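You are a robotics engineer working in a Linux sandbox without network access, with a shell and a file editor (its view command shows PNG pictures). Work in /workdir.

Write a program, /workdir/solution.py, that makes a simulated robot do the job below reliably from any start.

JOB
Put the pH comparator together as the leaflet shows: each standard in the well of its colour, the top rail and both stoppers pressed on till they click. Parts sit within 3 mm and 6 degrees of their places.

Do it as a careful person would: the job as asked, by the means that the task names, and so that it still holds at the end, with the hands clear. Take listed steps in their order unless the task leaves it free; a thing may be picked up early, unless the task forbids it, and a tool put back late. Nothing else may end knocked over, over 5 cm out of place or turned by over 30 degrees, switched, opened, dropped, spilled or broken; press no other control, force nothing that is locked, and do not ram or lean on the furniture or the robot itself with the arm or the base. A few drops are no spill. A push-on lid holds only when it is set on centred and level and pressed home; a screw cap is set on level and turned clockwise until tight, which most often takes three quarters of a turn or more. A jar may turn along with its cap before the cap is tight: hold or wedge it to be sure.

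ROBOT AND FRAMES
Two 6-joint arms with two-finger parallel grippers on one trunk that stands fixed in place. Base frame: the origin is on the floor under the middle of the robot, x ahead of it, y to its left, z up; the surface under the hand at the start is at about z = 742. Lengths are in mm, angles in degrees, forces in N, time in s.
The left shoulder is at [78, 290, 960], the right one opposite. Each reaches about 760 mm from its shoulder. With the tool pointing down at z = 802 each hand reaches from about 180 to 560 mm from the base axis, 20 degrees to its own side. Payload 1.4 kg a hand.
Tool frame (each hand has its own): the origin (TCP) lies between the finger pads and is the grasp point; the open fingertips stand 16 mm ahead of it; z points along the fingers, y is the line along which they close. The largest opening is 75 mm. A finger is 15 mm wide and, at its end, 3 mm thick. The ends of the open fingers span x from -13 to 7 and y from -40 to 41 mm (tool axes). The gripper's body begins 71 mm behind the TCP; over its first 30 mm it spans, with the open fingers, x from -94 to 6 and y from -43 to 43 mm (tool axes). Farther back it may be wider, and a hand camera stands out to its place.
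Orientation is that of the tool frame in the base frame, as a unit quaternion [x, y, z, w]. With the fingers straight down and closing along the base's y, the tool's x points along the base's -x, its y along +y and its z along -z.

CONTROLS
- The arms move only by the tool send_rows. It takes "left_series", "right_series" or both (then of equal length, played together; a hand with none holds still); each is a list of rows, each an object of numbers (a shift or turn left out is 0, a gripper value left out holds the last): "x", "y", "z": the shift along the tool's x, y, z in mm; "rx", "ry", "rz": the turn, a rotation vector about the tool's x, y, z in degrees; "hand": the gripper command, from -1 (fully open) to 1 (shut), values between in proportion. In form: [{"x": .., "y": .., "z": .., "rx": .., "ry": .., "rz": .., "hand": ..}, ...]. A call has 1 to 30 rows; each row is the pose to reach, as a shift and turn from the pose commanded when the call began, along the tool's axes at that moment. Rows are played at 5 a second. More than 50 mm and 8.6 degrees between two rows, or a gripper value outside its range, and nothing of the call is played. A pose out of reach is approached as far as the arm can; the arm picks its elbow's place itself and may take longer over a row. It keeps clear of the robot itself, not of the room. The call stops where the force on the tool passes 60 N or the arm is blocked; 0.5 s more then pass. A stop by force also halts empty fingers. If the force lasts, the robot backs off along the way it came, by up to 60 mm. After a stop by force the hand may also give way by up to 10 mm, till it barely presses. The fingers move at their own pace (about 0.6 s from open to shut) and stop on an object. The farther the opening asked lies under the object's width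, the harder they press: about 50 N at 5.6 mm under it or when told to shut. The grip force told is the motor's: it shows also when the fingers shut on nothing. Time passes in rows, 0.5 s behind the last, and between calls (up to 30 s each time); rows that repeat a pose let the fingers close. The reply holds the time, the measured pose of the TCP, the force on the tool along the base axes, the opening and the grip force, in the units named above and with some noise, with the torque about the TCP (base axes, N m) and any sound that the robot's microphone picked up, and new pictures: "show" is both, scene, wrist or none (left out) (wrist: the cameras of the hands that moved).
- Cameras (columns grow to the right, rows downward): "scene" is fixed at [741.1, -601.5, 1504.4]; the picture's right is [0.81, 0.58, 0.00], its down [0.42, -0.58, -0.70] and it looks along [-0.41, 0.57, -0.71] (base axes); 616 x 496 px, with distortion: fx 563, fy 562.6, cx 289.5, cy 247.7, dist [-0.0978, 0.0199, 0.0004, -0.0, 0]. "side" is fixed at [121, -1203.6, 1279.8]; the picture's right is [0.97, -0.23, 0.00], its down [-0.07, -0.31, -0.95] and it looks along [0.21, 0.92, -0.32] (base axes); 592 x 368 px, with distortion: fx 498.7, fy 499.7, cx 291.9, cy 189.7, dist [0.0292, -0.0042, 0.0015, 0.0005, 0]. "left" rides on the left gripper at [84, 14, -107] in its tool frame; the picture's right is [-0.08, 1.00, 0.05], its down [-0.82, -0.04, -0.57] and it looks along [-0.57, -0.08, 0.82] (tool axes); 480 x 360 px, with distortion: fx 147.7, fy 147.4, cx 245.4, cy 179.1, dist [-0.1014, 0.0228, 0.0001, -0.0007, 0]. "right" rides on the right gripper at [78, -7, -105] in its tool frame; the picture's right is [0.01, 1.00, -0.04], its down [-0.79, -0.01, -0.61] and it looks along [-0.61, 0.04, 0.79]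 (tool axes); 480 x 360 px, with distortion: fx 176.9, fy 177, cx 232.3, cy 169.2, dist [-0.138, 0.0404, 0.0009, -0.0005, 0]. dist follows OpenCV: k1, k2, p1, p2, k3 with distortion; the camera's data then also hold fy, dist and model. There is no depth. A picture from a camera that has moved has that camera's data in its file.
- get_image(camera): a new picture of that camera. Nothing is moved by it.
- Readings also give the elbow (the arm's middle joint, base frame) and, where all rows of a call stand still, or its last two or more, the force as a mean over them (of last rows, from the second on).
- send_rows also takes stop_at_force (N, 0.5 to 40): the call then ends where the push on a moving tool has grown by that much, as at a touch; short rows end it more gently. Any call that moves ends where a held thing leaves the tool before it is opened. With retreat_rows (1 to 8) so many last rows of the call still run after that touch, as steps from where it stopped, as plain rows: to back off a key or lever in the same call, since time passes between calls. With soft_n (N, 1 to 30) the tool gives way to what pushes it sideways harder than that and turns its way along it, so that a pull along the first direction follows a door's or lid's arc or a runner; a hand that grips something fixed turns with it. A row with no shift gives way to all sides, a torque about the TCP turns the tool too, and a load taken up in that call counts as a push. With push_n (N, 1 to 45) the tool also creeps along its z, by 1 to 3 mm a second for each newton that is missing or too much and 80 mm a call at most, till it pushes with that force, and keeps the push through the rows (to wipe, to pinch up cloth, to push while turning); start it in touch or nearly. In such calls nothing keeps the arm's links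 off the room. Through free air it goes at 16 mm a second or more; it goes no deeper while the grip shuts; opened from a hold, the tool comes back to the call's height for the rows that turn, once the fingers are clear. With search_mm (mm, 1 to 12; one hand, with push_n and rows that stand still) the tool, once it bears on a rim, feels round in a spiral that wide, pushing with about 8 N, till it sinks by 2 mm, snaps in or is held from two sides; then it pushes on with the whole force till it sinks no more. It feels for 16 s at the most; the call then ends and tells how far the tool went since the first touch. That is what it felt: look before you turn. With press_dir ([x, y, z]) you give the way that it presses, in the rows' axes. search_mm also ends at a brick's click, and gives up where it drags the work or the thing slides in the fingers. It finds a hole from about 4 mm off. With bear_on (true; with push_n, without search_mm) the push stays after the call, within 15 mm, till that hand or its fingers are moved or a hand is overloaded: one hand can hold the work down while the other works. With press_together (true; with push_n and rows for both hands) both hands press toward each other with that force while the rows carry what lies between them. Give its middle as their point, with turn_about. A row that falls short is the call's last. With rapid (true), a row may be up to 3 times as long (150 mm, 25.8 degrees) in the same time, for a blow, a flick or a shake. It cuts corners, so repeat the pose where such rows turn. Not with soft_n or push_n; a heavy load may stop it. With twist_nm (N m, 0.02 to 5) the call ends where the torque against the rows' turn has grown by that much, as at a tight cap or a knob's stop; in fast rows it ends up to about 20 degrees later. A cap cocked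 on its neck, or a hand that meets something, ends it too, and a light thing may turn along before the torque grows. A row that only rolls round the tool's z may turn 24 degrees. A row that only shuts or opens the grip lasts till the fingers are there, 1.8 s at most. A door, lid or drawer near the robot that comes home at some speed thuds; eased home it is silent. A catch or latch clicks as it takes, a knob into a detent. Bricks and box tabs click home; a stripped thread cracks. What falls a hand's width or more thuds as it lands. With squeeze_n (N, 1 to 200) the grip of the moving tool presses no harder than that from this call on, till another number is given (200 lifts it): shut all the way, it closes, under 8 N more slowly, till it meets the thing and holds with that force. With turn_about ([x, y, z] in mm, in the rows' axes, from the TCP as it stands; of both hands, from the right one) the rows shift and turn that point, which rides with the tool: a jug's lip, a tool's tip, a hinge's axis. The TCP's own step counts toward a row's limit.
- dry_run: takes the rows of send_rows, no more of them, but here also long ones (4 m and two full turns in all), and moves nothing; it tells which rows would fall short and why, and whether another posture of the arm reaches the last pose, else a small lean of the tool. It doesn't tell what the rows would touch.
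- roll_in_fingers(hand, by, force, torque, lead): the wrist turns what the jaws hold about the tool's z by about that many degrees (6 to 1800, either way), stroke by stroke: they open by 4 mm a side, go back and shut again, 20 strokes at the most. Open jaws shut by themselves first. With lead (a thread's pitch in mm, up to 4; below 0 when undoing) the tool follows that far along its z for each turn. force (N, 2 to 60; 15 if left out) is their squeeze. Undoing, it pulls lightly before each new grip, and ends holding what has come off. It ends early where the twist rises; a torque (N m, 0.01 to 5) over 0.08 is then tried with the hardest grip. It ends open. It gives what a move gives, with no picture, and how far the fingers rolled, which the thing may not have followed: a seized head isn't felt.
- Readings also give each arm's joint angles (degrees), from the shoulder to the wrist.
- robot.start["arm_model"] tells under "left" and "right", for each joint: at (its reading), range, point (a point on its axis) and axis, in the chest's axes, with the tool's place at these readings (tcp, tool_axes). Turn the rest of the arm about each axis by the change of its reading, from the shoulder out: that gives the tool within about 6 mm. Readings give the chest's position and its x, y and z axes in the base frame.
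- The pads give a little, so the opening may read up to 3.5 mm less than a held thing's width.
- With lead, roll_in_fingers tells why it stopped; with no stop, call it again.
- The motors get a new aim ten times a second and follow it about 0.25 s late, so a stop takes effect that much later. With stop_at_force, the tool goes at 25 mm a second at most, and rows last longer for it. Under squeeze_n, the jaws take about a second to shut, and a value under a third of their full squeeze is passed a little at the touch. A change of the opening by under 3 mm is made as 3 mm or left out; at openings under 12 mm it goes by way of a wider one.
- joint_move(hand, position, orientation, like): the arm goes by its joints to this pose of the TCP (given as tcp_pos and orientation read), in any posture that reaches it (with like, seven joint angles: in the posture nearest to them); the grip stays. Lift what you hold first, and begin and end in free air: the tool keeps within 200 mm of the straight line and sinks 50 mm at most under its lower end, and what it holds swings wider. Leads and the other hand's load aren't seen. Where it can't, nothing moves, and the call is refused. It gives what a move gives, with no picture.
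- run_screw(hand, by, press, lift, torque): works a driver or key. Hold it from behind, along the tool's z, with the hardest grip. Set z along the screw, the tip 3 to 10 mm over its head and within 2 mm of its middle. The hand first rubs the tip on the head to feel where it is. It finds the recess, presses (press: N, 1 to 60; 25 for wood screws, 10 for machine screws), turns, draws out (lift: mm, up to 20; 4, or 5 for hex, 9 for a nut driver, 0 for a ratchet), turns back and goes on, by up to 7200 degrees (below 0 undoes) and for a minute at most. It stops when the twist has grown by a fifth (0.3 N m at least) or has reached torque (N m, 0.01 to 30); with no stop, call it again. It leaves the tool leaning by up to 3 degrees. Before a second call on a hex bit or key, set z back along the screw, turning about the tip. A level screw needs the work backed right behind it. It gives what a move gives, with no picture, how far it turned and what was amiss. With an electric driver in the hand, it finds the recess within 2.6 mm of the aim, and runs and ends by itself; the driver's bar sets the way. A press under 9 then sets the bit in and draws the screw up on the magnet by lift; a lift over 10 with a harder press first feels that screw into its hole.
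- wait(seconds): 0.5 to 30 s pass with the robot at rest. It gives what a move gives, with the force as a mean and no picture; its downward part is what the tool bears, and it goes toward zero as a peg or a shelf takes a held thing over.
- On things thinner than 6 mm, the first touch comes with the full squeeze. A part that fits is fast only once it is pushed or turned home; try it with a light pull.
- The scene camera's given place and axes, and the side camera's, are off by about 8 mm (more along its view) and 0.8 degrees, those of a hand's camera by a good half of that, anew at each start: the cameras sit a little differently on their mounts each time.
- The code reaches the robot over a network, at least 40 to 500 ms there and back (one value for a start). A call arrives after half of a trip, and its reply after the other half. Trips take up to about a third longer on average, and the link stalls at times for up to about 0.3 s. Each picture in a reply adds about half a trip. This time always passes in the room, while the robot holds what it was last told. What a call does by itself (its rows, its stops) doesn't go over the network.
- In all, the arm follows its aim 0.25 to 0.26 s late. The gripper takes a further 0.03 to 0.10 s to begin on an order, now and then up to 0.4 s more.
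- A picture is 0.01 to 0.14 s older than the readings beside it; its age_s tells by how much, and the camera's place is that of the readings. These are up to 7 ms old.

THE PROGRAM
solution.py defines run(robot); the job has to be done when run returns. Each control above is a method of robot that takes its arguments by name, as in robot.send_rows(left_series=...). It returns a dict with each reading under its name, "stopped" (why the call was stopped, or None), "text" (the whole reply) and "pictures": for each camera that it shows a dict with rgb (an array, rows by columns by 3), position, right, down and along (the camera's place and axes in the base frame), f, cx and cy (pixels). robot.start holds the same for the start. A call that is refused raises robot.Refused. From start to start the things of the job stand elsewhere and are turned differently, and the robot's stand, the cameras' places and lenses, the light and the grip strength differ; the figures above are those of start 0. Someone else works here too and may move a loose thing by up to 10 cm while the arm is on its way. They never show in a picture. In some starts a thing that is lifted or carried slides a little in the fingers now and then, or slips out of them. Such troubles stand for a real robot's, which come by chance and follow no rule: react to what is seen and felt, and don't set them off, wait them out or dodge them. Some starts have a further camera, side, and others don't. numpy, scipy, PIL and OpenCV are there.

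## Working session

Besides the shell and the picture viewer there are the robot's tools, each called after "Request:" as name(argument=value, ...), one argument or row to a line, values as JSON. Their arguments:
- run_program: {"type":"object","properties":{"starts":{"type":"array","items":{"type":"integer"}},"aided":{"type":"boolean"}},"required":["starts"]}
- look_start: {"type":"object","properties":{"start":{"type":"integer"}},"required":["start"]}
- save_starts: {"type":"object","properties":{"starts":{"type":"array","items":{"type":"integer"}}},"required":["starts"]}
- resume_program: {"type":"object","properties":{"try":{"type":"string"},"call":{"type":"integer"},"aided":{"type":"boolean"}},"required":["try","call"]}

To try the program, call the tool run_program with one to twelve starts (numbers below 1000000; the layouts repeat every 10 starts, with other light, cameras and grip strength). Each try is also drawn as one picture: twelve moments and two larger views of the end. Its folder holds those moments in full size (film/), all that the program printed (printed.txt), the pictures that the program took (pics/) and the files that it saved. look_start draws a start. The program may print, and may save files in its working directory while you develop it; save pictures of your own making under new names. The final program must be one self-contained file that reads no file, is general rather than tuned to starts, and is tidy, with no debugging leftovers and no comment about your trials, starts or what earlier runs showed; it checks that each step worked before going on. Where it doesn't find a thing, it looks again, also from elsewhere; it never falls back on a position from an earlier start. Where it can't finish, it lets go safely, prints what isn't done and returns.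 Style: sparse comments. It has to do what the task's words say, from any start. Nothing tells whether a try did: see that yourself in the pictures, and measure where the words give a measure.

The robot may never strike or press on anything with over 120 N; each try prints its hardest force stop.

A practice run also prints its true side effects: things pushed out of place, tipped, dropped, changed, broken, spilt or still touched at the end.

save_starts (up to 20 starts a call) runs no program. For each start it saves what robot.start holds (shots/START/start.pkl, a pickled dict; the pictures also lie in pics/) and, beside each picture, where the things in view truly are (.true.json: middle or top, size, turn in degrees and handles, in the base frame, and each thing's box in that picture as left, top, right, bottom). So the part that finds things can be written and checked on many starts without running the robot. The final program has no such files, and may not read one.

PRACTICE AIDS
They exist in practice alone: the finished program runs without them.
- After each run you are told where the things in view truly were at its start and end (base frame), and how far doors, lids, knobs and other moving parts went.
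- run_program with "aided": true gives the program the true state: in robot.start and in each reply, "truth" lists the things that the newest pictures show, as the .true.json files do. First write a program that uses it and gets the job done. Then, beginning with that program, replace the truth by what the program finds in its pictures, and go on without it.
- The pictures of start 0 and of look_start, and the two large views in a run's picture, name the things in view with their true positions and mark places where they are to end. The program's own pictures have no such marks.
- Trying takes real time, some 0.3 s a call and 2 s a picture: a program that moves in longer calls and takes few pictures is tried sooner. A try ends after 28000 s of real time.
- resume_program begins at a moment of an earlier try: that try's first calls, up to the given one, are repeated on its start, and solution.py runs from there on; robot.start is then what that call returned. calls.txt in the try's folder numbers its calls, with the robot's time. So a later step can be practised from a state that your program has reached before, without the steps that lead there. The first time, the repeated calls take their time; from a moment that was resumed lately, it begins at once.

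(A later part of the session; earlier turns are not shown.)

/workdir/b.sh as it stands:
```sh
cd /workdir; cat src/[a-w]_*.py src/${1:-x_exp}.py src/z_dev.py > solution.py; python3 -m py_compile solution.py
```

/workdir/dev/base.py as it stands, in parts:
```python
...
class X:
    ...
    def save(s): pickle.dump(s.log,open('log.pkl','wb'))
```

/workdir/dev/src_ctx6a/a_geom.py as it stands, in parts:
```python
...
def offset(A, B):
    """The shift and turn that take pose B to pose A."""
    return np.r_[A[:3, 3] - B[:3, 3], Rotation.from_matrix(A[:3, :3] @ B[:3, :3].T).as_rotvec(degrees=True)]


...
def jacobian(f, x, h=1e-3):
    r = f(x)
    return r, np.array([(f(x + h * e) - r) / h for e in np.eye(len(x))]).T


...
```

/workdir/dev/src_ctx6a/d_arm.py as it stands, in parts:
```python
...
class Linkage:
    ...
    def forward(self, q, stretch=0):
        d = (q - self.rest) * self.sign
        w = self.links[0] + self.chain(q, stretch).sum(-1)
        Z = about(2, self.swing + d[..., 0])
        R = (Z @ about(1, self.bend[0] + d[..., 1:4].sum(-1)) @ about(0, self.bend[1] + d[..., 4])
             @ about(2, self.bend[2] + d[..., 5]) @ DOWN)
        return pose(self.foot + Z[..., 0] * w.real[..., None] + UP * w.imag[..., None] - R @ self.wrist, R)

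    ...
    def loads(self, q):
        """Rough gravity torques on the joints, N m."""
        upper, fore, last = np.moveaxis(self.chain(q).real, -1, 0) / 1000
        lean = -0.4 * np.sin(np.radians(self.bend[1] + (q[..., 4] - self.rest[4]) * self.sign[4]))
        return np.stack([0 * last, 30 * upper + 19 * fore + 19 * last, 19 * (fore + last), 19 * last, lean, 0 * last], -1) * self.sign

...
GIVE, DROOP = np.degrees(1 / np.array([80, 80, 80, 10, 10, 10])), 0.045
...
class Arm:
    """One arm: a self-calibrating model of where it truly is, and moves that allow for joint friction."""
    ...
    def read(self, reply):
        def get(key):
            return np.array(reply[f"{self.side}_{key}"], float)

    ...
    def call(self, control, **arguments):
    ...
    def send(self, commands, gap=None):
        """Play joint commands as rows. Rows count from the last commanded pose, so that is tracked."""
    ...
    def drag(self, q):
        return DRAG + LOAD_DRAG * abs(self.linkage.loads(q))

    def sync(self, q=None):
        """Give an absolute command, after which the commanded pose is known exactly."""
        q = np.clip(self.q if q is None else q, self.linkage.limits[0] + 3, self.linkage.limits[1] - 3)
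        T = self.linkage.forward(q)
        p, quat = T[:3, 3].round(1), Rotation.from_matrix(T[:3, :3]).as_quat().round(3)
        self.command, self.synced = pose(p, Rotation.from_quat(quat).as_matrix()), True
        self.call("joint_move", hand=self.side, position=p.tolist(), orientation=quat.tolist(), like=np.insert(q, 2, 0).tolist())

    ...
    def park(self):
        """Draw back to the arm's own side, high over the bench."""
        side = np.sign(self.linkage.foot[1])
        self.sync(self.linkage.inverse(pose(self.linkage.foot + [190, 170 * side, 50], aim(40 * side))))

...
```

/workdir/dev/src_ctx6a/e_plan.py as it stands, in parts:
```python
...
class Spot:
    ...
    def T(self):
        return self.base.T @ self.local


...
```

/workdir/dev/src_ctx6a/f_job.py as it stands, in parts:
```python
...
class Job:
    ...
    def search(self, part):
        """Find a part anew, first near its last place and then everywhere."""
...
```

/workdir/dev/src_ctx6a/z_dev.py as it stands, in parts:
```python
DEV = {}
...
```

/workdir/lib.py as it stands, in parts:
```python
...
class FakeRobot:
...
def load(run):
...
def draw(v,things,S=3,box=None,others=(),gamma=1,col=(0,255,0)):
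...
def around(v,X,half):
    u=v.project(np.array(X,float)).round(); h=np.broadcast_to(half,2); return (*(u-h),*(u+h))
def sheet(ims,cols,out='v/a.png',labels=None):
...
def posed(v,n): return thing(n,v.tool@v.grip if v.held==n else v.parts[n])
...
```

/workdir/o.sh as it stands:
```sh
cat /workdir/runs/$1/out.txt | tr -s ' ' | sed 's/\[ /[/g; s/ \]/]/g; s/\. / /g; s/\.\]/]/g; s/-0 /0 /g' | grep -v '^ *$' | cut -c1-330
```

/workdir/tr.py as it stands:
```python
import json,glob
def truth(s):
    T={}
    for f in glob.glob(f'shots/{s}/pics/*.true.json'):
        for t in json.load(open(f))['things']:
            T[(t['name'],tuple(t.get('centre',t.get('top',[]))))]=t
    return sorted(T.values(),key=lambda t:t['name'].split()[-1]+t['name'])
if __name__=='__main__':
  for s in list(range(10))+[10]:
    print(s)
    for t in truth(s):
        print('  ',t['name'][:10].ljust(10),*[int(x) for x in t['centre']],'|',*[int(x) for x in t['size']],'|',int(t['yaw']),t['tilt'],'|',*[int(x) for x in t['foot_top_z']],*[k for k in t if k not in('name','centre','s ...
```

View /workdir/v/a.png

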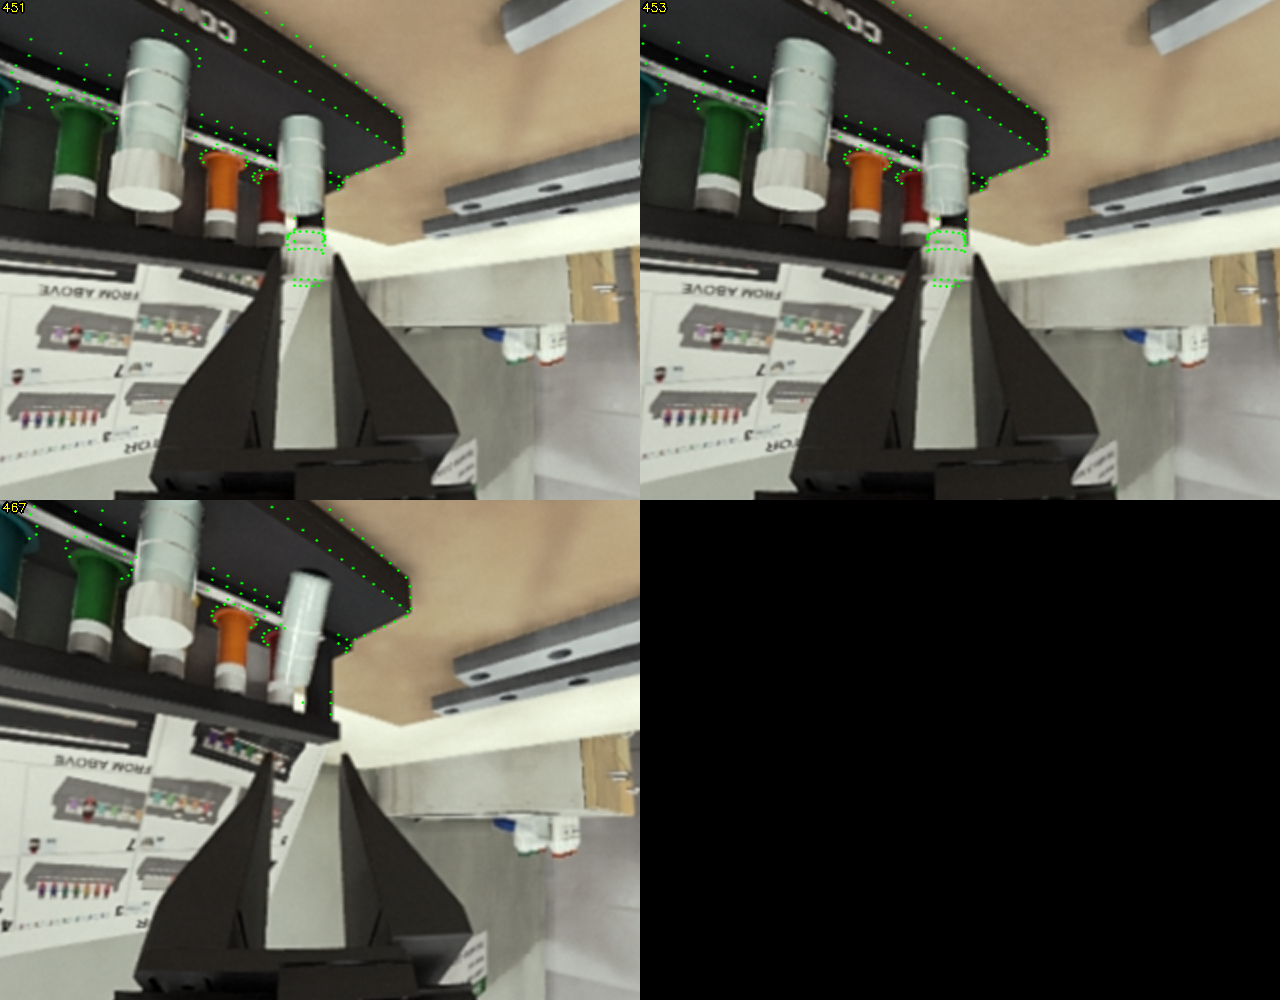

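```bash
cd /workdir && cat > t.py <<'E'
from lib import *
L,V,arms=load('runs/027_start21')
for m in L['moves']:
    if 448<m['i']<465: print(m['i'],m['tool'][:3,3].round(1),'q',m['q'],'cmd',m['cmd'][-1],'back',(m['cmd'][3]-m['cmd'][-1])[1:5].round(1))
ims=[];lab=[]
for v in V:
    if v.i in(412,414,451,453):
        p=posed(v,v.held)
        ims.append(draw(v,[p],7,around(v,p.middle,(22,22)))); lab.append(v.i)
sheet(ims,4,labels=lab)
E
python3 t.py
```

```text
449 [-46.7  69.2  91.6] q [42.98 73.49 29.29 28.8  84.41 -6.9 ] cmd [42.62 75.   29.7  27.6  83.67 -7.67] back [-1.8 -1.8  2.9  4.2]
450 [-45.3  70.7  93.4] q [43.02 73.26 29.67 27.98 84.49 -6.8 ] cmd [42.67 74.91 29.45 27.52 83.79 -7.66] back [-1.8 -1.8  2.9  4.2]
452 [-45.1  68.8  92.7] q [42.99 73.25 29.69 27.92 85.11 -7.  ] cmd [42.67 75.29 27.59 28.48 85.81 -7.66] back [0. 0. 0. 0.]
454 [-49.   69.6  80.6] q [43.47 72.15 34.63 24.11 86.4  -5.11] cmd [42.92 73.68 34.59 23.34 85.64 -6.06] back [-1.8 -1.8  3.2  4.1]
455 [-45.7  69.6  89.5] q [43.39 71.65 34.11 24.24 86.71 -5.4 ] cmd [42.8  73.67 34.16 23.6  85.65 -6.17] back [-1.8 -1.8  3.2  4.1]
456 [-46.9  67.2  81.8] q [43.18 72.58 33.5  25.02 86.31 -5.31] cmd [42.76 73.86 34.11 23.71 85.54 -6.12] back [-1.8 -1.8  3.2  4.1]
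457 [-44.9  69.3  86.9] q [43.24 72.3  33.4  24.5  86.42 -5.11] cmd [42.8  73.71 34.29 23.53 85.58 -6.1 ] back [-1.8 -1.8  3.2  4.1]
458 [-45.1  69.3  87.3] q [43.19 72.11 33.72 24.33 86.2  -5.11] cmd [42.82 73.66 34.51 23.54 85.57 -6.16] back [-1.8 -1.8  3.2  4.1]
459 [-47.2  70.2  85.5] q [43.45 72.08 34.   24.41 86.51 -5.3 ] cmd [42.85 73.66 34.62 23.59 85.65 -6.21] back [-1.8 -1.8  3.2  4.1]
460 [-46.6  69.3  87. ] q [43.41 72.45 32.8  25.43 86.7  -5.31] cmd [42.8  73.68 34.64 23.62 85.62 -6.2 ] back [-1.8 -1.8  3.2  4.1]
461 [-45.8  68.1  76.5] q [43.2  72.61 34.91 23.11 86.3  -5.32] cmd [42.76 73.58 35.06 23.31 85.52 -6.18] back [-1.8 -1.8  3.2  4.1]
462 [-47.5  68.1  87.1] q [43.29 71.88 33.82 25.14 86.39 -5.22] cmd [42.79 73.42 34.77 23.78 85.56 -6.17] back [-1.8 -1.8  3.2  4.1]
463 [-47.8  68.   76.8] q [43.29 71.94 36.09 22.77 86.31 -5.3 ] cmd [42.8  73.61 36.47 21.98 85.56 -6.12] back [-0.2 -0.7  0.8 -0. ]
464 [-47.6  67.8  74.1] q [43.27 72.08 36.41 22.32 86.31 -5.3 ] cmd [42.8  73.55 37.59 20.88 85.47 -6.21] back [0. 0. 0. 0.]
```

View /workdir/v/a.png

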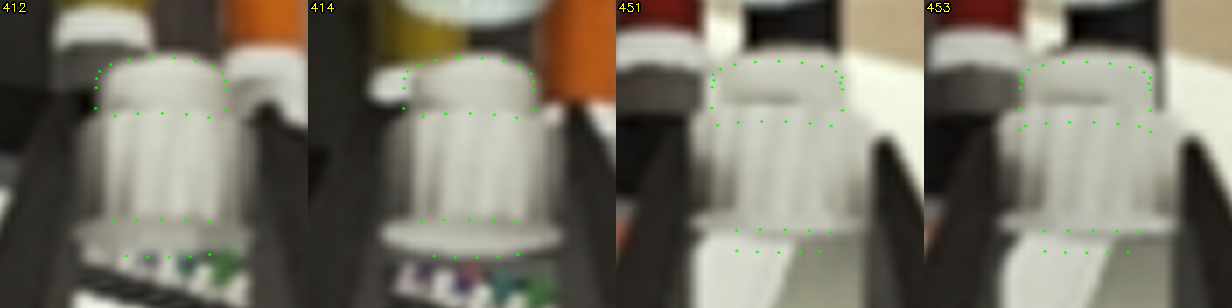

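```bash
cd /workdir && cat > t.py <<'E'
from lib import *
import os
rows=[]
for run in sorted(glob.glob('runs/02[67]_start*')):
    L=pickle.load(open(run+'/log.pkl','rb'))
    arms={s:Arm(FakeRobot(L['log'][0][2]),s) for s in('left','right')}
    for m in L['moves']:
        c=m['cmd']
        if len(c)==10 and abs(abs(c[3,1]-c[-1,1])-1.8)<0.3 and abs(c[3,5]-c[-1,5]-1.4)<0.01:
            a=arms[m['side']]; back=c[3]-c[-1]; way=-np.sign(back)
            e=m['q']-(c[-1]-way*a.drag(m['q'])+DROOP*GIVE*a.linkage.loads(m['q']))
            J=jacobian(lambda q:a.linkage.forward(q)[:3,3],m['q'])[1]
            rows.append(np.r_[int(run.split('start')[1]),m['side']=='right',m['q'],e*way,(J@e)[2],norm((J@e)[:2]),m['i']])
    del L
R=np.array(rows); np.save('v/settles.npy',R)
print(a.linkage.limits)
for lo,hi in((0,30),(30,35),(35,40),(40,45),(45,50),(50,60),(60,75),(75,95),(95,140)):
    r=R[(R[:,4]>=lo)&(R[:,4]<hi)]
    print(lo,hi,len(r),'mean',r[:,8:14].mean(0),'sd',r[:,8:14].std(0),'z',np.percentile(r[:,14],[0,5,50,95]).round(1),'xy',np.percentile(r[:,15],[50,95]).round(1))
E
python3 t.py
```

```text
[[-148.    -88.     20.77  -88.      2.   -118.  ]
 [ 173.    118.    175.     88.    178.    118.  ]]
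0 30 6 mean [-0.04  0.41  0.01 -0.12  0.11  0.03] sd [0.09 0.39 1.32 0.64 0.08 0.13] z [-11.5 -10.2  -5.1   0.4] xy [1.6 3.9]
30 35 54 mean [-0.04  0.21  0.04  0.13  0.05  0.05] sd [0.1  0.39 0.83 0.73 0.24 0.2 ] z [-9.6 -8.3 -1.4  1.3] xy [1.8 5. ]
35 40 124 mean [-0.01 -0.01  0.55  0.2  -0.06  0.03] sd [0.12 0.53 0.81 0.52 0.29 0.16] z [-17.2 -10.5  -1.4   1.4] xy [1.8 4.6]
40 45 187 mean [-0.03  0.01  0.28  0.05 -0.01  0.02] sd [0.1  0.32 0.63 0.41 0.27 0.16] z [-11.7  -5.3  -1.7   1.9] xy [1.6 4.3]
45 50 228 mean [-0.02  0.02  0.21  0.01  0.08  0.01] sd [0.11 0.32 0.55 0.46 0.26 0.17] z [-8.7 -5.7 -1.1  2.1] xy [1.7 4.3]
50 60 468 mean [-0.01 -0.    0.1   0.04  0.13  0.03] sd [0.1  0.28 0.48 0.39 0.17 0.15] z [-6.9 -4.  -0.3  2.2] xy [1.4 3.3]
60 75 319 mean [-0.02 -0.02  0.03  0.02  0.13  0.02] sd [0.1  0.22 0.4  0.32 0.18 0.15] z [-7.  -2.9  0.1  2.2] xy [1.3 2.8]
75 95 282 mean [-0.04 -0.01 -0.04 -0.11  0.05  0.02] sd [0.11 0.23 0.34 0.38 0.28 0.17] z [-7.2 -3.9 -0.   2.2] xy [1.2 3.6]
95 140 284 mean [-0.06  0.08 -0.05 -0.05  0.13 -0.01] sd [0.12 0.16 0.23 0.25 0.19 0.19] z [-5.7 -2.1 -0.2  1.1] xy [1.1 2.5]
```

```bash
cd /workdir && cat > src/x_noise.py <<'E'
def main(robot):
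    job = Job(robot)
    for a in job.arms: a.park()
    a = job.arms[1]
    q = np.array([10, 60, 35, 35, 88, 0.])
    print(a.linkage.forward(q)[:3, 3])
    a.sync(q - [0, 6, 0, 0, 0, 0])
    back = np.array([1, -1.8, -1.8, 3.2, 4.1, 1.4])
    J = jacobian(lambda q: a.linkage.forward(q)[:3, 3], q)[1]
    notes = DEV['notes'] = {}
    for name, prof in dict(pad2=(0.75, 0.5, 0.25, 0, 0, 0), pad0=(0.75, 0.5, 0.25, 0), big=(0.5, 0), pad8=(0.75, 0.5, 0.25) + (0,) * 9, slow=(.875, .75, .625, .5, .375, .25, .125, 0)).items():
        E = []
        for k in range(16):
            path = q + np.outer((1, 1, 1, 1) + prof, back); way = np.outer([1] * 3 + [-1] * (1 + len(prof)), np.sign(back))
            a.send(path + way * a.drag(path) - DROOP * GIVE * a.linkage.loads(path))
            e = a.q - q
            a.call('wait', seconds=1.0)
            E.append(np.r_[e, J @ e, a.q - q, J @ (a.q - q)])
        E = notes[name] = np.array(E)
        print(name); print(E.mean(0)); print(E.std(0))
E
sh b.sh x_noise
```

```text
(no output)
```

Request:
run_program(
  starts=[21],
  aided=true,
)

```text
start 21: the program ran to its end; ended at 388 s after 163 calls; force stops 0; side effects: none; picture: runs/028_start21/film.png
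truly, at the start (base frame, mm): green standard middle [527.0, 326.0, 770.0], turned -56.0 degrees; purple standard middle [563.0, 368.0, 770.0], turned 59.0 degrees; orange standard middle [464.0, 378.0, 770.0], turned 34.0 degrees; blue standard middle [519.0, 386.0, 770.0], turned -36.0 degrees; red standard middle [416.0, 311.0, 770.0], turned -153.0 degrees; teal standard middle [383.0, 365.0, 770.0], turned 88.0 degrees; yellow standard middle [472.0, 318.0, 770.0], turned -47.0 degrees; opal screen middle [482.0, -166.0, 769.0], turned 98.0 degrees; comparator cell middle [452.0, -141.0, 765.0], turned 152.0 degrees; comparator cell middle [546.0, -194.0, 765.0], turned 168.0 degrees; indicator bottle middle [604.0, -293.0, 761.0], turned 162.0 degrees; top rail middle [419.0, 170.0, 751.0], turned 108.0 degrees; cell stopper middle [674.0, -158.0, 750.0], turned -10.0 degrees; cell stopper middle [544.0, -299.0, 743.0], turned -167.0 degrees
truly, at the end (base frame, mm): green standard middle [527.0, 326.0, 770.0], turned -56.0 degrees; purple standard middle [563.0, 368.0, 770.0], turned 59.0 degrees; orange standard middle [464.0, 378.0, 770.0], turned 34.0 degrees; blue standard middle [519.0, 386.0, 770.0], turned -36.0 degrees; red standard middle [416.0, 311.0, 770.0], turned -153.0 degrees; teal standard middle [383.0, 365.0, 770.0], turned 88.0 degrees; yellow standard middle [472.0, 318.0, 770.0], turned -47.0 degrees; opal screen middle [482.0, -166.0, 769.0], turned 98.0 degrees; comparator cell middle [452.0, -141.0, 765.0], turned 152.0 degrees; comparator cell middle [546.0, -194.0, 765.0], turned 168.0 degrees; indicator bottle middle [604.0, -293.0, 761.0], turned 162.0 degrees; top rail middle [419.0, 170.0, 751.0], turned 108.0 degrees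; cell stopper middle [674.0, -158.0, 750.0], turned -10.0 degrees; cell stopper middle [544.0, -299.0, 743.0], turned -167.0 degrees; comparator block middle [588.0, 94.0, 775.0], turned -82.0 degrees; brown work board middle [564.0, 91.0, 746.0], turned -82.0 degrees
 cpu 1 pics 0
```

```bash
cd /workdir && cat runs/028_start21/out.txt
```

```text
[ 702.67 -180.46  942.32]
pad2
[-0.01  0.13  0.22 -0.1  -0.11  0.02 -0.31  0.11 -2.68 -0.02  0.13  0.23 -0.13 -0.14  0.02 -0.27  0.18 -2.67]
[0.05 0.24 0.59 0.31 0.1  0.09 0.95 0.63 3.8  0.06 0.24 0.59 0.32 0.1  0.1  0.96 0.64 3.8 ]
pad0
[ 0.03  0.1   0.17  0.15  0.25  0.14 -0.88 -0.45 -2.69  0.01  0.17  0.2  -0.12 -0.11  0.   -0.24  0.37 -2.94]
[0.07 0.43 0.57 0.43 0.12 0.09 0.53 0.56 3.74 0.07 0.43 0.56 0.46 0.12 0.07 0.56 0.6  3.68]
big
[ 0.04  0.01  0.19  0.27  0.28  0.18 -1.32 -0.5  -2.18 -0.01  0.04  0.31 -0.16 -0.12  0.04 -0.34  0.21 -2.15]
[0.07 0.42 0.92 0.43 0.19 0.17 1.07 0.55 1.64 0.08 0.42 0.94 0.56 0.14 0.12 1.08 0.7  1.94]
pad8
[ 0.04  0.1   0.32 -0.11 -0.08  0.   -0.61  0.56 -3.07  0.04  0.1   0.32 -0.11 -0.08  0.   -0.61  0.56 -3.08]
[0.07 0.46 0.49 0.4  0.12 0.08 0.89 0.62 3.49 0.07 0.46 0.49 0.4  0.12 0.08 0.89 0.62 3.49]
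slow
[ 0.06 -0.07  0.52 -0.19  0.05  0.11 -0.81  0.51 -2.38  0.05  0.03  0.51 -0.26 -0.08  0.05 -0.65  0.76 -3.18]
[0.04 0.23 0.45 0.36 0.11 0.08 0.82 0.48 2.31 0.05 0.27 0.46 0.36 0.15 0.08 0.72 0.38 3.  ]
```

```bash
cd /workdir && cat > t.py <<'E'
from lib import *
L=pickle.load(open('runs/028_start21/log.pkl','rb'))
for n in('pad2','big'):
    print(n); print(L['notes'][n][:,[10,11,12,15,17]].T.round(1))
print(L['log'][6][2]['text']); print([round(L['log'][i][2]['clock']-L['log'][i-1][2]['clock'],2) for i in range(4,36,2)])
E
python3 t.py
```

```text
pad2
[[ -0.2   0.   -0.    0.3   0.2   0.1   0.7   0.2   0.4  -0.1   0.3  -0.2  -0.1  -0.1   0.3   0.1]
 [  0.4   1.1  -0.4  -0.7  -0.1   0.4   0.1   0.1  -0.2   0.4   1.5   0.4   0.6   0.7  -0.9   0.3]
 [ -0.4  -0.4   0.1   0.3  -0.3   0.    0.1   0.3   0.   -0.3  -0.8  -0.5  -0.2  -0.2   0.3  -0.1]
 [  0.2  -1.9   0.6   0.6   1.1  -1.1  -0.8  -1.3   0.1  -0.1  -1.4   0.9  -0.9  -1.3   1.2  -0.2]
 [  0.1  -7.2   2.4   0.2  -0.2  -3.6  -8.4  -4.1  -2.9  -0.6 -12.1   1.   -3.   -3.    1.8  -2.8]]
big
[[ 0.6  0.7  0.3  0.4 -0.1 -0.7  0.1 -0.5 -0.8 -0.1  0.3  0.1  0.2 -0.1  0.4 -0.1]
 [-1.1 -1.1 -0.1 -0.1  0.6  1.7 -0.2  1.8  2.3  0.6  0.1 -0.2 -0.1  0.9 -0.2 -0.1]
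 [ 0.9  0.4 -0.1 -0.4 -0.4 -0.9  0.2 -0.5 -1.3 -0.6 -0.1  0.4  0.  -0.7  0.4  0.1]
 [-0.3  1.   0.3  1.4 -0.2 -1.4 -0.2 -3.2 -1.5  0.3 -0.1 -0.9  0.3  0.1 -1.2  0.2]
 [-0.9 -1.2 -2.  -2.7 -2.5 -1.7  0.1 -6.5 -3.7 -1.6 -3.4 -0.6 -1.8 -3.3 -4.6  2.2]]
clock: 11.3
left_tcp_pos: [247.7, 473.1, 974.3]
left_orientation: [-0.339, 0.941, 0.008, 0.004]
left_wrist_force: [0.3, 1.2, 1.5]
left_mean force: [0.57, 1.06, 1.58]
left_torque: [-0.06, 0.05, -0.04]
left_finger_gap: 75.0
left_grip_force: 0.0
left_joint angles: [-41.9, 5.2, 0.0, 100.3, 73.7, 90.7, -2.3]
left_elbow: [93.1, 329.0, 1223.1]
right_tcp_pos: [700.7, -179.7, 935.0]
right_orientation: [-0.086, 0.905, 0.054, 0.413]
right_wrist_force: [-4.9, -0.2, 0.0]
right_mean force: [-2.88, -0.53, 0.06]
right_torque: [-0.02, 0.03, -0.05]
right_finger_gap: 75.0
right_grip_force: 0.0
right_joint angles: [10.1, 60.0, 0.0, 36.1, 34.6, 87.8, 0.1]
right_elbow: [305.2, -256.9, 1092.1]
right joints allow a turn about the tool's z of: [120.0, -120.0]
chest position: [-0.0, 0.1, 959.9]
chest axes: [[1.0, 0.0, 0.0], [0.0, 1.0, 0.0], [0.0, 0.0, 1.0]]
[2.8, 3.0, 3.1, 3.1, 3.1, 3.1, 3.1, 3.0, 3.0, 3.1, 3.1, 3.1, 3.1, 3.1, 3.1, 3.0]
```

```bash
cd /workdir && cat > src/x_noise.py <<'E'
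def main(robot):
    job = Job(robot)
    for a in job.arms: a.park()
    a = job.arms[1]
    q = np.array([10, 60, 35, 35, 88, 0.])
    a.sync(q)
    notes = DEV['notes'] = {}
    def cmd():
        o = robot.wait(seconds=2.0); a.read(o)
        J = jacobian(lambda x: offset(a.linkage.forward(x), a.reading), a.q)[1]
        tau = np.degrees(J[:3].T) / 1000 @ o.get('right_mean force', a.force) + J[3:].T @ o['right_torque']
        return np.r_[a.q - q, tau]
    for name, rows in dict(zero=[0], tiny=[0.1], one=[1], five=[5], twenty=[20], there=[20, 0], many=[1, 2, 3, 4, 5]).items():
        E = []
        for k in range(14):
            robot.send_rows(right_series=[dict(y=y * (-1) ** k) for y in rows])
            E.append(cmd())
        notes[name] = np.array(E)
    E = []
    for k in range(14):
        a.sync(q + [(-1) ** k, 0, 0, 0, 0, 0]); E.append(cmd())
    notes['joint'] = np.array(E)
E
sh b.sh x_noise
```

```text
(no output)
```

Request:
run_program(
  starts=[21],
  aided=true,
)

```text
start 21: the program ran to its end; ended at 410 s after 227 calls; force stops 0; side effects: none; picture: runs/029_start21/film.png
truly, at the start (base frame, mm): green standard middle [527.0, 326.0, 770.0], turned -56.0 degrees; purple standard middle [563.0, 368.0, 770.0], turned 59.0 degrees; orange standard middle [464.0, 378.0, 770.0], turned 34.0 degrees; blue standard middle [519.0, 386.0, 770.0], turned -36.0 degrees; red standard middle [416.0, 311.0, 770.0], turned -153.0 degrees; teal standard middle [383.0, 365.0, 770.0], turned 88.0 degrees; yellow standard middle [472.0, 318.0, 770.0], turned -47.0 degrees; opal screen middle [482.0, -166.0, 769.0], turned 98.0 degrees; comparator cell middle [452.0, -141.0, 765.0], turned 152.0 degrees; comparator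 cell middle [546.0, -194.0, 765.0], turned 168.0 degrees; indicator bottle middle [604.0, -293.0, 761.0], turned 162.0 degrees; top rail middle [419.0, 170.0, 751.0], turned 108.0 degrees; cell stopper middle [674.0, -158.0, 750.0], turned -10.0 degrees; cell stopper middle [544.0, -299.0, 743.0], turned -167.0 degrees
truly, at the end (base frame, mm): green standard middle [527.0, 326.0, 770.0], turned -56.0 degrees; purple standard middle [563.0, 368.0, 770.0], turned 59.0 degrees; orange standard middle [464.0, 378.0, 770.0], turned 34.0 degrees; blue standard middle [519.0, 386.0, 770.0], turned -36.0 degrees; red standard middle [416.0, 311.0, 770.0], turned -153.0 degrees; teal standard middle [383.0, 365.0, 770.0], turned 88.0 degrees; yellow standard middle [472.0, 318.0, 770.0], turned -47.0 degrees; opal screen middle [482.0, -166.0, 769.0], turned 98.0 degrees; comparator cell middle [452.0, -141.0, 765.0], turned 152.0 degrees; comparator cell middle [546.0, -194.0, 765.0], turned 168.0 degrees; indicator bottle middle [604.0, -293.0, 761.0], turned 162.0 degrees; top rail middle [419.0, 170.0, 751.0], turned 108.0 degrees; cell stopper middle [674.0, -158.0, 750.0], turned -10.0 degrees; cell stopper middle [544.0, -299.0, 743.0], turned -167.0 degrees; comparator block middle [588.0, 94.0, 775.0], turned -82.0 degrees; brown work board middle [564.0, 91.0, 746.0], turned -82.0 degrees
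 cpu 0 pics 0
```

```bash
cd /workdir && cat > t.py <<'E'
from lib import *
L=pickle.load(open('runs/029_start21/log.pkl','rb'))
for n,E in L['notes'].items():
    c=E[:,:6]-GIVE*E[:,6:]
    print(n); print(np.array([E[:,2],c[:,1],c[:,2],c[:,0]]).round(2))
E
python3 t.py
```

```text
zero
[[ 1.32  1.32  1.32  1.32  1.32  1.32  1.32  1.32  1.32  1.32  1.31  1.31  1.31  1.31]
 [-1.83 -1.87 -1.88 -1.87 -1.81 -1.81 -1.78 -1.77 -1.83 -1.86 -1.73 -1.8  -1.81 -1.82]
 [ 0.26  0.24  0.25  0.24  0.27  0.26  0.29  0.29  0.27  0.24  0.31  0.25  0.25  0.25]
 [ 0.11  0.19  0.04  0.04  0.02  0.07  0.07 -0.01  0.08  0.08  0.06  0.07  0.08  0.04]]
tiny
[[ 1.31  1.31  1.31  1.31  1.31  1.31  1.31  1.31  1.31  1.31  1.31  1.31  1.31  1.31]
 [-1.8  -1.82 -1.83 -1.53 -1.6  -1.5  -1.65 -1.5  -1.51 -1.73 -1.76 -1.81 -1.8  -1.75]
 [ 0.26  0.27  0.29  0.65  0.61  0.67  0.55  0.68  0.68  0.34  0.33  0.29  0.31  0.35]
 [ 0.01  0.06  0.06 -0.02 -0.02  0.09  0.03  0.13  0.08  0.08  0.06  0.12  0.07  0.03]]
one
[[ 1.31  1.34  1.34  1.25  1.24  1.25  1.3   1.01  1.01  1.02  0.7   0.69  0.69  0.69]
 [-1.78 -1.36 -1.29 -1.81 -1.7  -1.94 -1.24 -1.84 -1.78 -1.76 -1.45 -1.55 -1.65 -1.55]
 [ 0.32  0.94  1.01  0.18  0.34  0.09  1.02 -0.11  0.01  0.01  0.16  0.01 -0.07  0.01]
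 [ 0.07  0.1   0.08  0.06  0.14  0.1   0.13  0.07  0.13  0.12  0.23  0.18  0.12  0.07]]
five
[[ 0.69  0.69  0.64  0.69  0.69  0.7   0.68  0.68  0.7   0.7   0.67  0.69  0.9   0.92]
 [-1.34 -1.31 -1.55 -1.31 -1.33 -1.35 -1.05 -0.7  -1.1  -0.69 -0.82 -0.87 -0.75 -1.26]
 [ 0.27  0.31 -0.04  0.33  0.31  0.28  0.63  1.07  0.62  1.11  1.04  1.    1.29  0.65]
 [ 0.38  0.13  0.44  0.03  0.39  0.14  0.42  0.09  0.45  0.03  0.4   0.11  0.36  0.11]]
twenty
[[ 0.91  0.92  0.9   0.91  0.89  0.9   0.91  0.87  0.63  0.17  0.22  0.19  0.22  0.22]
 [-0.71 -0.84 -0.93 -1.2  -1.31 -1.17 -1.07 -1.66 -1.76 -1.72 -0.9  -1.4  -0.9  -1.06]
 [ 1.44  1.24  1.09  0.67  0.41  0.74  0.88 -0.08 -0.48 -0.9   0.32 -0.44  0.32  0.11]
 [ 1.9  -0.02  1.84  0.26  1.77  0.22  1.96  0.11  1.88 -0.13  1.92  0.09  1.98  0.18]]
there
[[ 0.22  1.18  1.29  1.27  1.29  1.29  1.29  0.69  0.72  0.69  0.7   0.71  0.72  0.7 ]
 [-1.03 -0.64 -1.06 -1.62 -1.39 -1.55 -1.18 -1.89 -1.42 -0.85 -1.31 -1.35 -1.39 -1.24]
 [ 0.12  1.84  1.32  0.52  0.88  0.71  1.15 -0.47  0.18  0.87  0.36  0.19  0.22  0.45]
 [ 0.35 -0.47  0.21 -0.25  0.3  -0.15  0.47 -0.43  0.3  -0.23  0.26 -0.27  0.2  -0.27]]
many
[[ 0.68  0.67  0.71  0.71  0.68  0.7   0.7   0.71  0.97  0.99  0.92  0.93  0.92  0.97]
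 [-1.61 -1.76 -0.94 -0.86 -1.34 -1.19 -1.14 -1.   -0.62 -1.04 -1.41 -1.37 -1.73 -1.05]
 [-0.12 -0.34  0.77  0.9   0.11  0.41  0.42  0.68  1.6   1.03  0.42  0.48  0.05  0.95]
 [ 0.13 -0.06  0.14  0.07  0.21  0.06  0.29 -0.02  0.17  0.07  0.3  -0.08  0.21  0.08]]
joint
[[ 0.27  0.27  0.25  0.26  0.29  0.28  0.29  0.26  0.29  0.27  0.3   0.28  0.29  0.27]
 [-1.46 -1.56 -1.33 -1.48 -1.3  -1.4  -1.53 -1.14 -1.08 -1.17 -1.21 -1.55 -1.36 -1.51]
 [-0.37 -0.51 -0.26 -0.45 -0.18 -0.34 -0.37 -0.01  0.15 -0.01  0.07 -0.49 -0.21 -0.48]
 [ 0.71 -0.82  0.87 -0.85  0.88 -0.81  0.92 -0.88  0.87 -0.74  0.82 -0.81  0.78 -0.75]]
```

```bash
cd /workdir && sh o.sh 027_start23 | sed -n '/top rail/,$p' | cut -c1-120 | sed -n 6,46p; cat > t.py <<'E'
from lib import *
L,V,arms=load('runs/027_start23')
n=0;last=0
for m in L['moves']:
    if len(m['cmd'])==4 and m['tool'][2,3]<100 and L['log'][m['i']][2][m['side']+'_finger_gap']<2:
        if m['i']>last+2 and n<12: n+=1; print(m['i'],m['side'],m['tool'][:3,2].round(2),m['q'].round(0))
        last=m['i']
E
python3 t.py; sh o.sh 027_start23 | grep -v '^ \[' | tail -22 | cut -c1-200
```

```text
 lifts [1.1 1.1] 0.56 0.6
1.1 [-0.4 -1.6 10] [9.6 0.1 79.7] False
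 [-2 1.1 13.5] [9 0.1 78.2] False
 [-5.3 1.5 17.2] [7.3 0.9 76] False
 [-1 0.8 21.4] [5.1 2.1 72.4] False
 [-1.6 0.7 23.5] [4.4 2.5 70.9] False
 [-1.8 0.5 25.8] [2.4 3.1 63.6] False
 lifts [1 1] 0.57 0.6
1.1 [-3.5 0.6 7.3] [8.8 67.9 79.4] False
 [-2.5 1.3 13.6] [8.3 68.6 77.4] False
 [-4.6 1.6 15.3] [7.5 68.8 76.3] False
 [-0.6 1.5 21.3] [5 69.9 72.7] False
 [-5.5 2 23.3] [3.8 69.7 71.3] False
 [0.6 0.3 26.7] [2 70.9 64.5] False
 lifts [1 0.8] 0.57 0.6
2.9 2.0 3.7 1.3 [-1.3 -0.5 8.8] [13 -70.8 78.9] False
 [-3.9 -1.1 9.7] [12.3 -70.7 77.4] False
 [-0.3 -1.2 15.6] [12 -70.6 75.2] False
 [-0.5 0 21.9] [9 -71.1 70.9] False
 [-3.6 -1.1 22.6] [8.4 -71.2 69.4] False
 lifts [1.4 1] 0.6 0.62
2.6 1.2 [-1.8 0.6 10.4] [12.6 -0.2 79.3] False
 [-1.7 -0.2 11.3] [11.8 -0.1 77.7] False
 [-2.3 -0.1 16.4] [9.9 -0.1 75.1] False
 [0.3 0.8 18.9] [7.8 -0.6 71] False
 [-4.8 -3 22.2] [7.1 -0.3 69] False
 lifts [1 1.1] 0.61 0.75
1.0 [0.8 -0.4 9.7] [13.1 68.7 79.5] False
 [-1.7 -0.4 11.7] [12.3 68.6 78.2] False
 [-1.6 0 15.3] [11.5 68.8 76.2] False
 [-3.6 0.5 19.7] [9.9 69.7 74.3] False
 [-4 1.9 23.7] [7.7 70.4 70.7] False
 [-0.1 0.2 26.1] [5.8 71 64.3] False
 lifts [0.9 1.1] 0.54 0.67
2.9 2.6 0.5 [-0.7 0.6 8.3] [21.9 -68.1 79.2] False
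 [0.2 0.5 10.5] [21.3 -68.2 77.9] False
 [-0.1 0.2 15.6] [20.3 -68.5 75] False
 [1.2 0.4 19.3] [18 -69.2 71.2] False
 [-1.6 -0.8 22.1] [17.2 -68.4 69.6] False
 lifts [1.2 0.9] 0.58 0.69
1.7 1.5 0.5 [-3.6 -1.1 5.6] [22.2 1.8 79.6] False
472 left [ 0.57 -0.33 -0.75] [26. 64. 44. 31. 90. -1.]
488 left [ 0.36 -0.45 -0.81] [ 18.  65.  38.  45.  73. -25.]
510 right [ 0.54  0.21 -0.81] [23. 66. 38. 39. 90. -4.]
532 right [ 0.69  0.12 -0.71] [ 32.  64.  45.  26. 103.   9.]
550 left [ 0.62 -0.   -0.79] [ 24.  62.  47.  38. 107.  21.]
571 right [ 0.48  0.41 -0.77] [ 21.  67.  37.  37.  76. -22.]
594 right [ 0.64  0.38 -0.67] [28. 62. 52. 17. 86. -8.]
612 left [ 0.51 -0.44 -0.74] [ 18.  56.  59.  25.  77. -15.]
637 left [ 0.71 -0.27 -0.65] [28. 60. 55. 16. 98.  7.]
658 left [ 0.56 -0.1  -0.82] [22. 65. 39. 42. 99. 12.]
687 right [ 0.55  0.47 -0.69] [ 20.  60.  54.  21.  73. -21.]
705 left [ 0.44 -0.55 -0.71] [ 22.  68.  37.  33.  73. -18.]
top rail left 50 46 2.4 1.0 check [0.2 0 -0.3] 0.7 0.66 0.8 gap 17.8 off [0 -0.2 -0.9]
 lean 3 6.1 1.2 
 in hand [0.1 -0.4 0.2 -0.1 1.8 0] 0.77 0.6 3.7 1.0 1.6 1.6 1.4 2.3 1.9 1.0 at [0.5 -0.4 12.8 0.4 -0.4 12.2] then [0.8 -0.1 7.6 0.8 -0.1 6.8] 9 [-0.7 -1 2.1] 
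 released, block [2.7 30.6 18.5]
 lifts [1 1] 0.55 0.78
0.7 [-0.6 -0.5 6.3] [5.5 28.1 81] False
 lifts [1 1] 0.57 0.77
1.5 1.3 [5.7 -0.5 4] [-16.8 96.4 80.2] False
 lifts [0.9 0.7] 0.56 0.76
2.2 1.9 5.7 6.1 4.8 4.3 3.4 6.0 3.1 [1.5 2.3 9.5] [27 -36.5 71.2] False
 lifts [1.1 1.2] 0.53 0.67
2.5 0.8 [0.9 -0.7 7.1] [16.9 28.8 81] False
 lifts [1.1 1.2] 0.54 0.68
2.3 2.4 1.1 [-0.2 -2.7 12.3] [-13.6 95.6 79.9] False
 lifts [0.9 1.4] 0.53 0.66
2.2 1.7 1.1 [0.2 -1 5.9] [42.3 -32.4 80.7] False
 lifts [0.9 1.2] 0.55 0.68
2.6 1.1 [0.4 -0.5 5.2] [14.2 29.6 81.1] False
 lifts [0.9 1.2] 0.52 0.68
2.3 0.8 [-2.2 0.1 7.1] [-12.6 94.6 79.7] False
Stopped: the top rail couldn't be put in.
Not in place: top rail, middle cell, outer cell, middle stopper, outer stopper, indicator bottle
```

```bash
cd /workdir && cat > pr.py <<'E'
import re,glob,sys
for f in sorted(sum((glob.glob(f'runs/{r}*/out.txt') for r in sys.argv[1:]),[])):
    seq=[];n=0
    for l in open(f):
        m=re.search(r'\[([^\]]*)\] \[([^\]]*)\] (True|False)',l)
        if m: seq.append((list(map(float,m[1].split())),list(map(float,m[2].split())),m[3]))
        elif seq and '<<' not in l:
            n+=1
            if n<4 and len(seq)>4: print(f[5:17],' '.join(f'{a[2]:.0f}:{b[2]-seq[0][1][2]:.0f}' for a,b,c in seq),seq[-1][2][0])
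            seq=[]
E
python3 pr.py 01[6-9] 02
```

```text
017_start3/o 9:0 15:-2 15:-3 19:-6 22:-9 26:-16 T
017_start3/o 8:0 13:-1 15:-3 20:-5 22:-9 T
026_start5/o 9:0 15:-1 14:-2 18:-2 23:-3 26:-7 29:-11 33:-11 36:-13 T
026_start6/o 4:0 8:-1 12:-2 16:-3 23:-4 24:-5 27:-10 29:-12 33:-14 T
026_start6/o 6:0 9:-0 17:-1 17:-2 21:-3 26:-4 29:-6 31:-10 34:-11 36:-13 T
026_start9/o 2:0 8:-1 13:-2 17:-3 18:-4 22:-6 25:-7 28:-13 30:-14 32:-15 37:-16 39:-16 F
026_start9/o 2:0 2:-17 4:-23 6:-24 10:-25 16:-26 20:-27 22:-28 26:-31 28:-36 32:-37 36:-38 F
026_start9/o 0:0 7:-2 7:-3 12:-4 17:-5 21:-7 23:-8 28:-9 28:-15 32:-15 35:-16 38:-17 F
027_start20/ 5:0 12:-1 17:-2 18:-4 21:-4 T
027_start20/ 6:0 9:-1 13:-1 18:-2 23:-3 25:-5 T
027_start21/ 5:0 10:-1 14:-3 19:-4 23:-7 T
027_start23/ 10:0 14:-2 17:-4 21:-7 24:-9 26:-16 F
027_start23/ 7:0 14:-2 15:-3 21:-7 23:-8 27:-15 F
027_start23/ 9:0 10:-2 16:-4 22:-8 23:-10 F
027_start24/ 7:0 10:-0 15:-1 19:-2 22:-3 26:-4 T
```

```bash
cd /workdir && sed -i 's/n<4 and len(seq)>4/len(seq)>1/' pr.py; python3 pr.py 026_start9 026_start[18] 027_start2[27] 02[0-5]; sh o.sh 026_start9 | sed -n '/top rail/,/middle cell/p' | cut -c1-200 | head -64
```

```text
025_start4/o 6:0 12:-2 T
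026_start1/o 8:0 14:-2 T
026_start1/o 7:0 10:-2 T
026_start8/o 6:0 11:-1 15:-3 T
026_start8/o 8:0 9:-1 13:-2 T
026_start9/o 2:0 8:-1 13:-2 17:-3 18:-4 22:-6 25:-7 28:-13 30:-14 32:-15 37:-16 39:-16 F
026_start9/o 2:0 2:-17 4:-23 6:-24 10:-25 16:-26 20:-27 22:-28 26:-31 28:-36 32:-37 36:-38 F
026_start9/o 0:0 7:-2 7:-3 12:-4 17:-5 21:-7 23:-8 28:-9 28:-15 32:-15 35:-16 38:-17 F
026_start9/o 2:0 9:-1 10:-2 14:-3 18:-4 20:-5 24:-7 28:-10 30:-13 34:-14 35:-15 40:-16 F
026_start9/o 1:0 1:-19 5:-22 9:-24 11:-24 19:-26 21:-27 24:-29 26:-35 28:-36 32:-37 35:-38 F
026_start9/o 1:0 1:-15 3:-24 6:-24 8:-25 16:-26 18:-27 21:-28 26:-30 28:-35 29:-36 33:-37 F
026_start9/o 3:0 6:-1 10:-2 13:-3 17:-4 20:-5 24:-8 27:-13 30:-14 32:-15 36:-16 39:-17 F
026_start9/o 6:0 13:-2 T
026_start9/o 7:0 15:-2 15:-2 19:-4 T
026_start9/o 5:0 12:-2 16:-3 18:-4 21:-5 24:-7 T
027_start22/ 10:0 12:-1 15:-3 T
027_start22/ 8:0 13:-2 16:-4 21:-6 T
top rail right 21 13 1.8 check [0 0 0.4] 0.82 0.72 0.7 gap 19.2 off [0.7 0.1 -0.1]
 lean 6 << 346 send_rows stopped in row 9 (right hand): the held thing left the tool; the commanded >>
!! right hand: the part slipped out
top rail: right hand: the part slipped out
 lifts [2.2 2.3] 0.24 0.54
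2.2 2.7 2.2 1.6 2.2 3.2 1.2 [-1.6 0.1 2.2] [-2.7 -0.7 63.9] False
 [3.6 0.6 7.9] [-2.2 -0.7 62.9] False
 [2.4 0.4 12.7] [-2.5 -0.9 61.8] False
 [3.3 0.7 17.1] [-2.7 -1.1 61] False
 [-2 0.8 17.6] [-3.3 -1.1 59.8] False
 [-2.1 1 22.4] [-4.3 -1.6 58.3] False
 [0.5 -0.2 25.2] [-5.3 -1.7 56.7] False
 [-1.9 -0.3 28.3] [-7.9 -2.4 50.8] False
 [0.5 -0.6 30.4] [-7.6 -2.5 50.2] False
 [1 1 32.1] [-8 -2.7 49.3] False
 [0.9 1.2 36.8] [-8.4 -2.5 48.4] False
 [0 0.6 39.4] [-8.7 -2.6 47.4] False
 lifts [2.3 2.7] 0.25 0.53
1.7 1.1 [-4.5 -0.7 2.4] [-6.4 67.5 60.9] False
 [-1 -0.5 1.5] [-14.8 64.9 43.9] False
 [0.6 0.9 4.1] [-18.8 64 37.7] False
 [-1.9 -1.4 6.5] [-19.4 64 36.8] False
 [0.1 0.2 10.2] [-19.7 64 35.8] False
 [2.9 1.2 16.4] [-19.8 64 34.8] False
 [0.7 1.5 20.2] [-20.3 63.9 33.8] False
 [-2.2 -0.3 22.5] [-21.5 63.7 32.6] False
 [-1.5 0.7 26] [-23 62.9 30.2] False
 [-3.4 -0.6 28.3] [-25.4 62.3 24.6] False
 [1.9 1.1 32.1] [-24.8 62.6 24.1] False
 [0.3 0.1 35.7] [-25.6 62.2 22.9] False
 lifts [3.1 3.2] 0.23 0.55
1.3 2.2 1.5 3.0 2.0 0.1 [-2.9 0.8 0.2] [-5.6 -69.9 62.4] False
 [3.7 0.7 6.6] [-5.7 -69.7 60.3] False
 [-3.2 0.9 7.3] [-5.9 -69.9 59.3] False
 [0.1 0.1 11.7] [-5.8 -70 58.4] False
 [0.2 -0.2 17.1] [-5.9 -70 57.4] False
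 [1.9 -0.1 21.2] [-7.4 -70 55.1] False
 [-1.1 -0.5 22.6] [-7.6 -70 54.4] False
 [0.8 -0.5 27.8] [-7.8 -70 53.3] False
 [-3.1 0.4 27.8] [-10.1 -70.5 47.8] False
 [-3.7 0.3 31.8] [-9.8 -70.5 47.1] False
 [-5.2 0.8 35.4] [-10 -70.6 46.1] False
 [-4 0 37.6] [-10.1 -71 45.2] False
 lifts [1.1 1.5] 0.27 0.54
1.6 1.0 [-5 0.2 1.7] [-6.3 -1.1 62.4] False
 [3.4 1.3 9] [-5.9 -0.8 61.8] False
 [-1.5 0.3 10.4] [-6.4 -0.8 60.6] False
 [-0.8 1.4 13.8] [-6.9 -0.5 59.7] False
 [-2.4 0.1 17.7] [-7 -0.4 58.6] False
 [-1.3 -0.1 19.9] [-7.8 -0.5 57.7] False
 [1.3 1 23.6] [-9 -1.1 55.4] False
 [0.2 0.4 27.7] [-9.7 -1.2 52.5] False
 [0.9 0.2 29.9] [-10.9 -1.4 49.2] False
 [1.9 0.4 33.5] [-11.1 -1.4 48.2] False
 [-1.8 1.2 35.3] [-11.9 -1.4 47.3] False
 [-4 -0.1 39.5] [-12.3 -1.8 46.3] False
 lifts [2.4 2.6] 0.25 0.56
0.9 [0.1 0.1 1.2] [-8.2 68.1 60.3] False
 [-0.6 -0.1 1.3] [-22 62.5 41.1] False
 [0.5 0 4.6] [-24.7 61.1 37.8] False
 [-1.5 0.3 9.1] [-25 60.9 36.8] False
 [1.1 0.1 11.4] [-25.7 60.8 35.9] False
 [1.4 0.6 19.1] [-26.1 61 34.8] False
 [-1.8 -1.6 20.6] [-27.7 60.3 33.3] False
```

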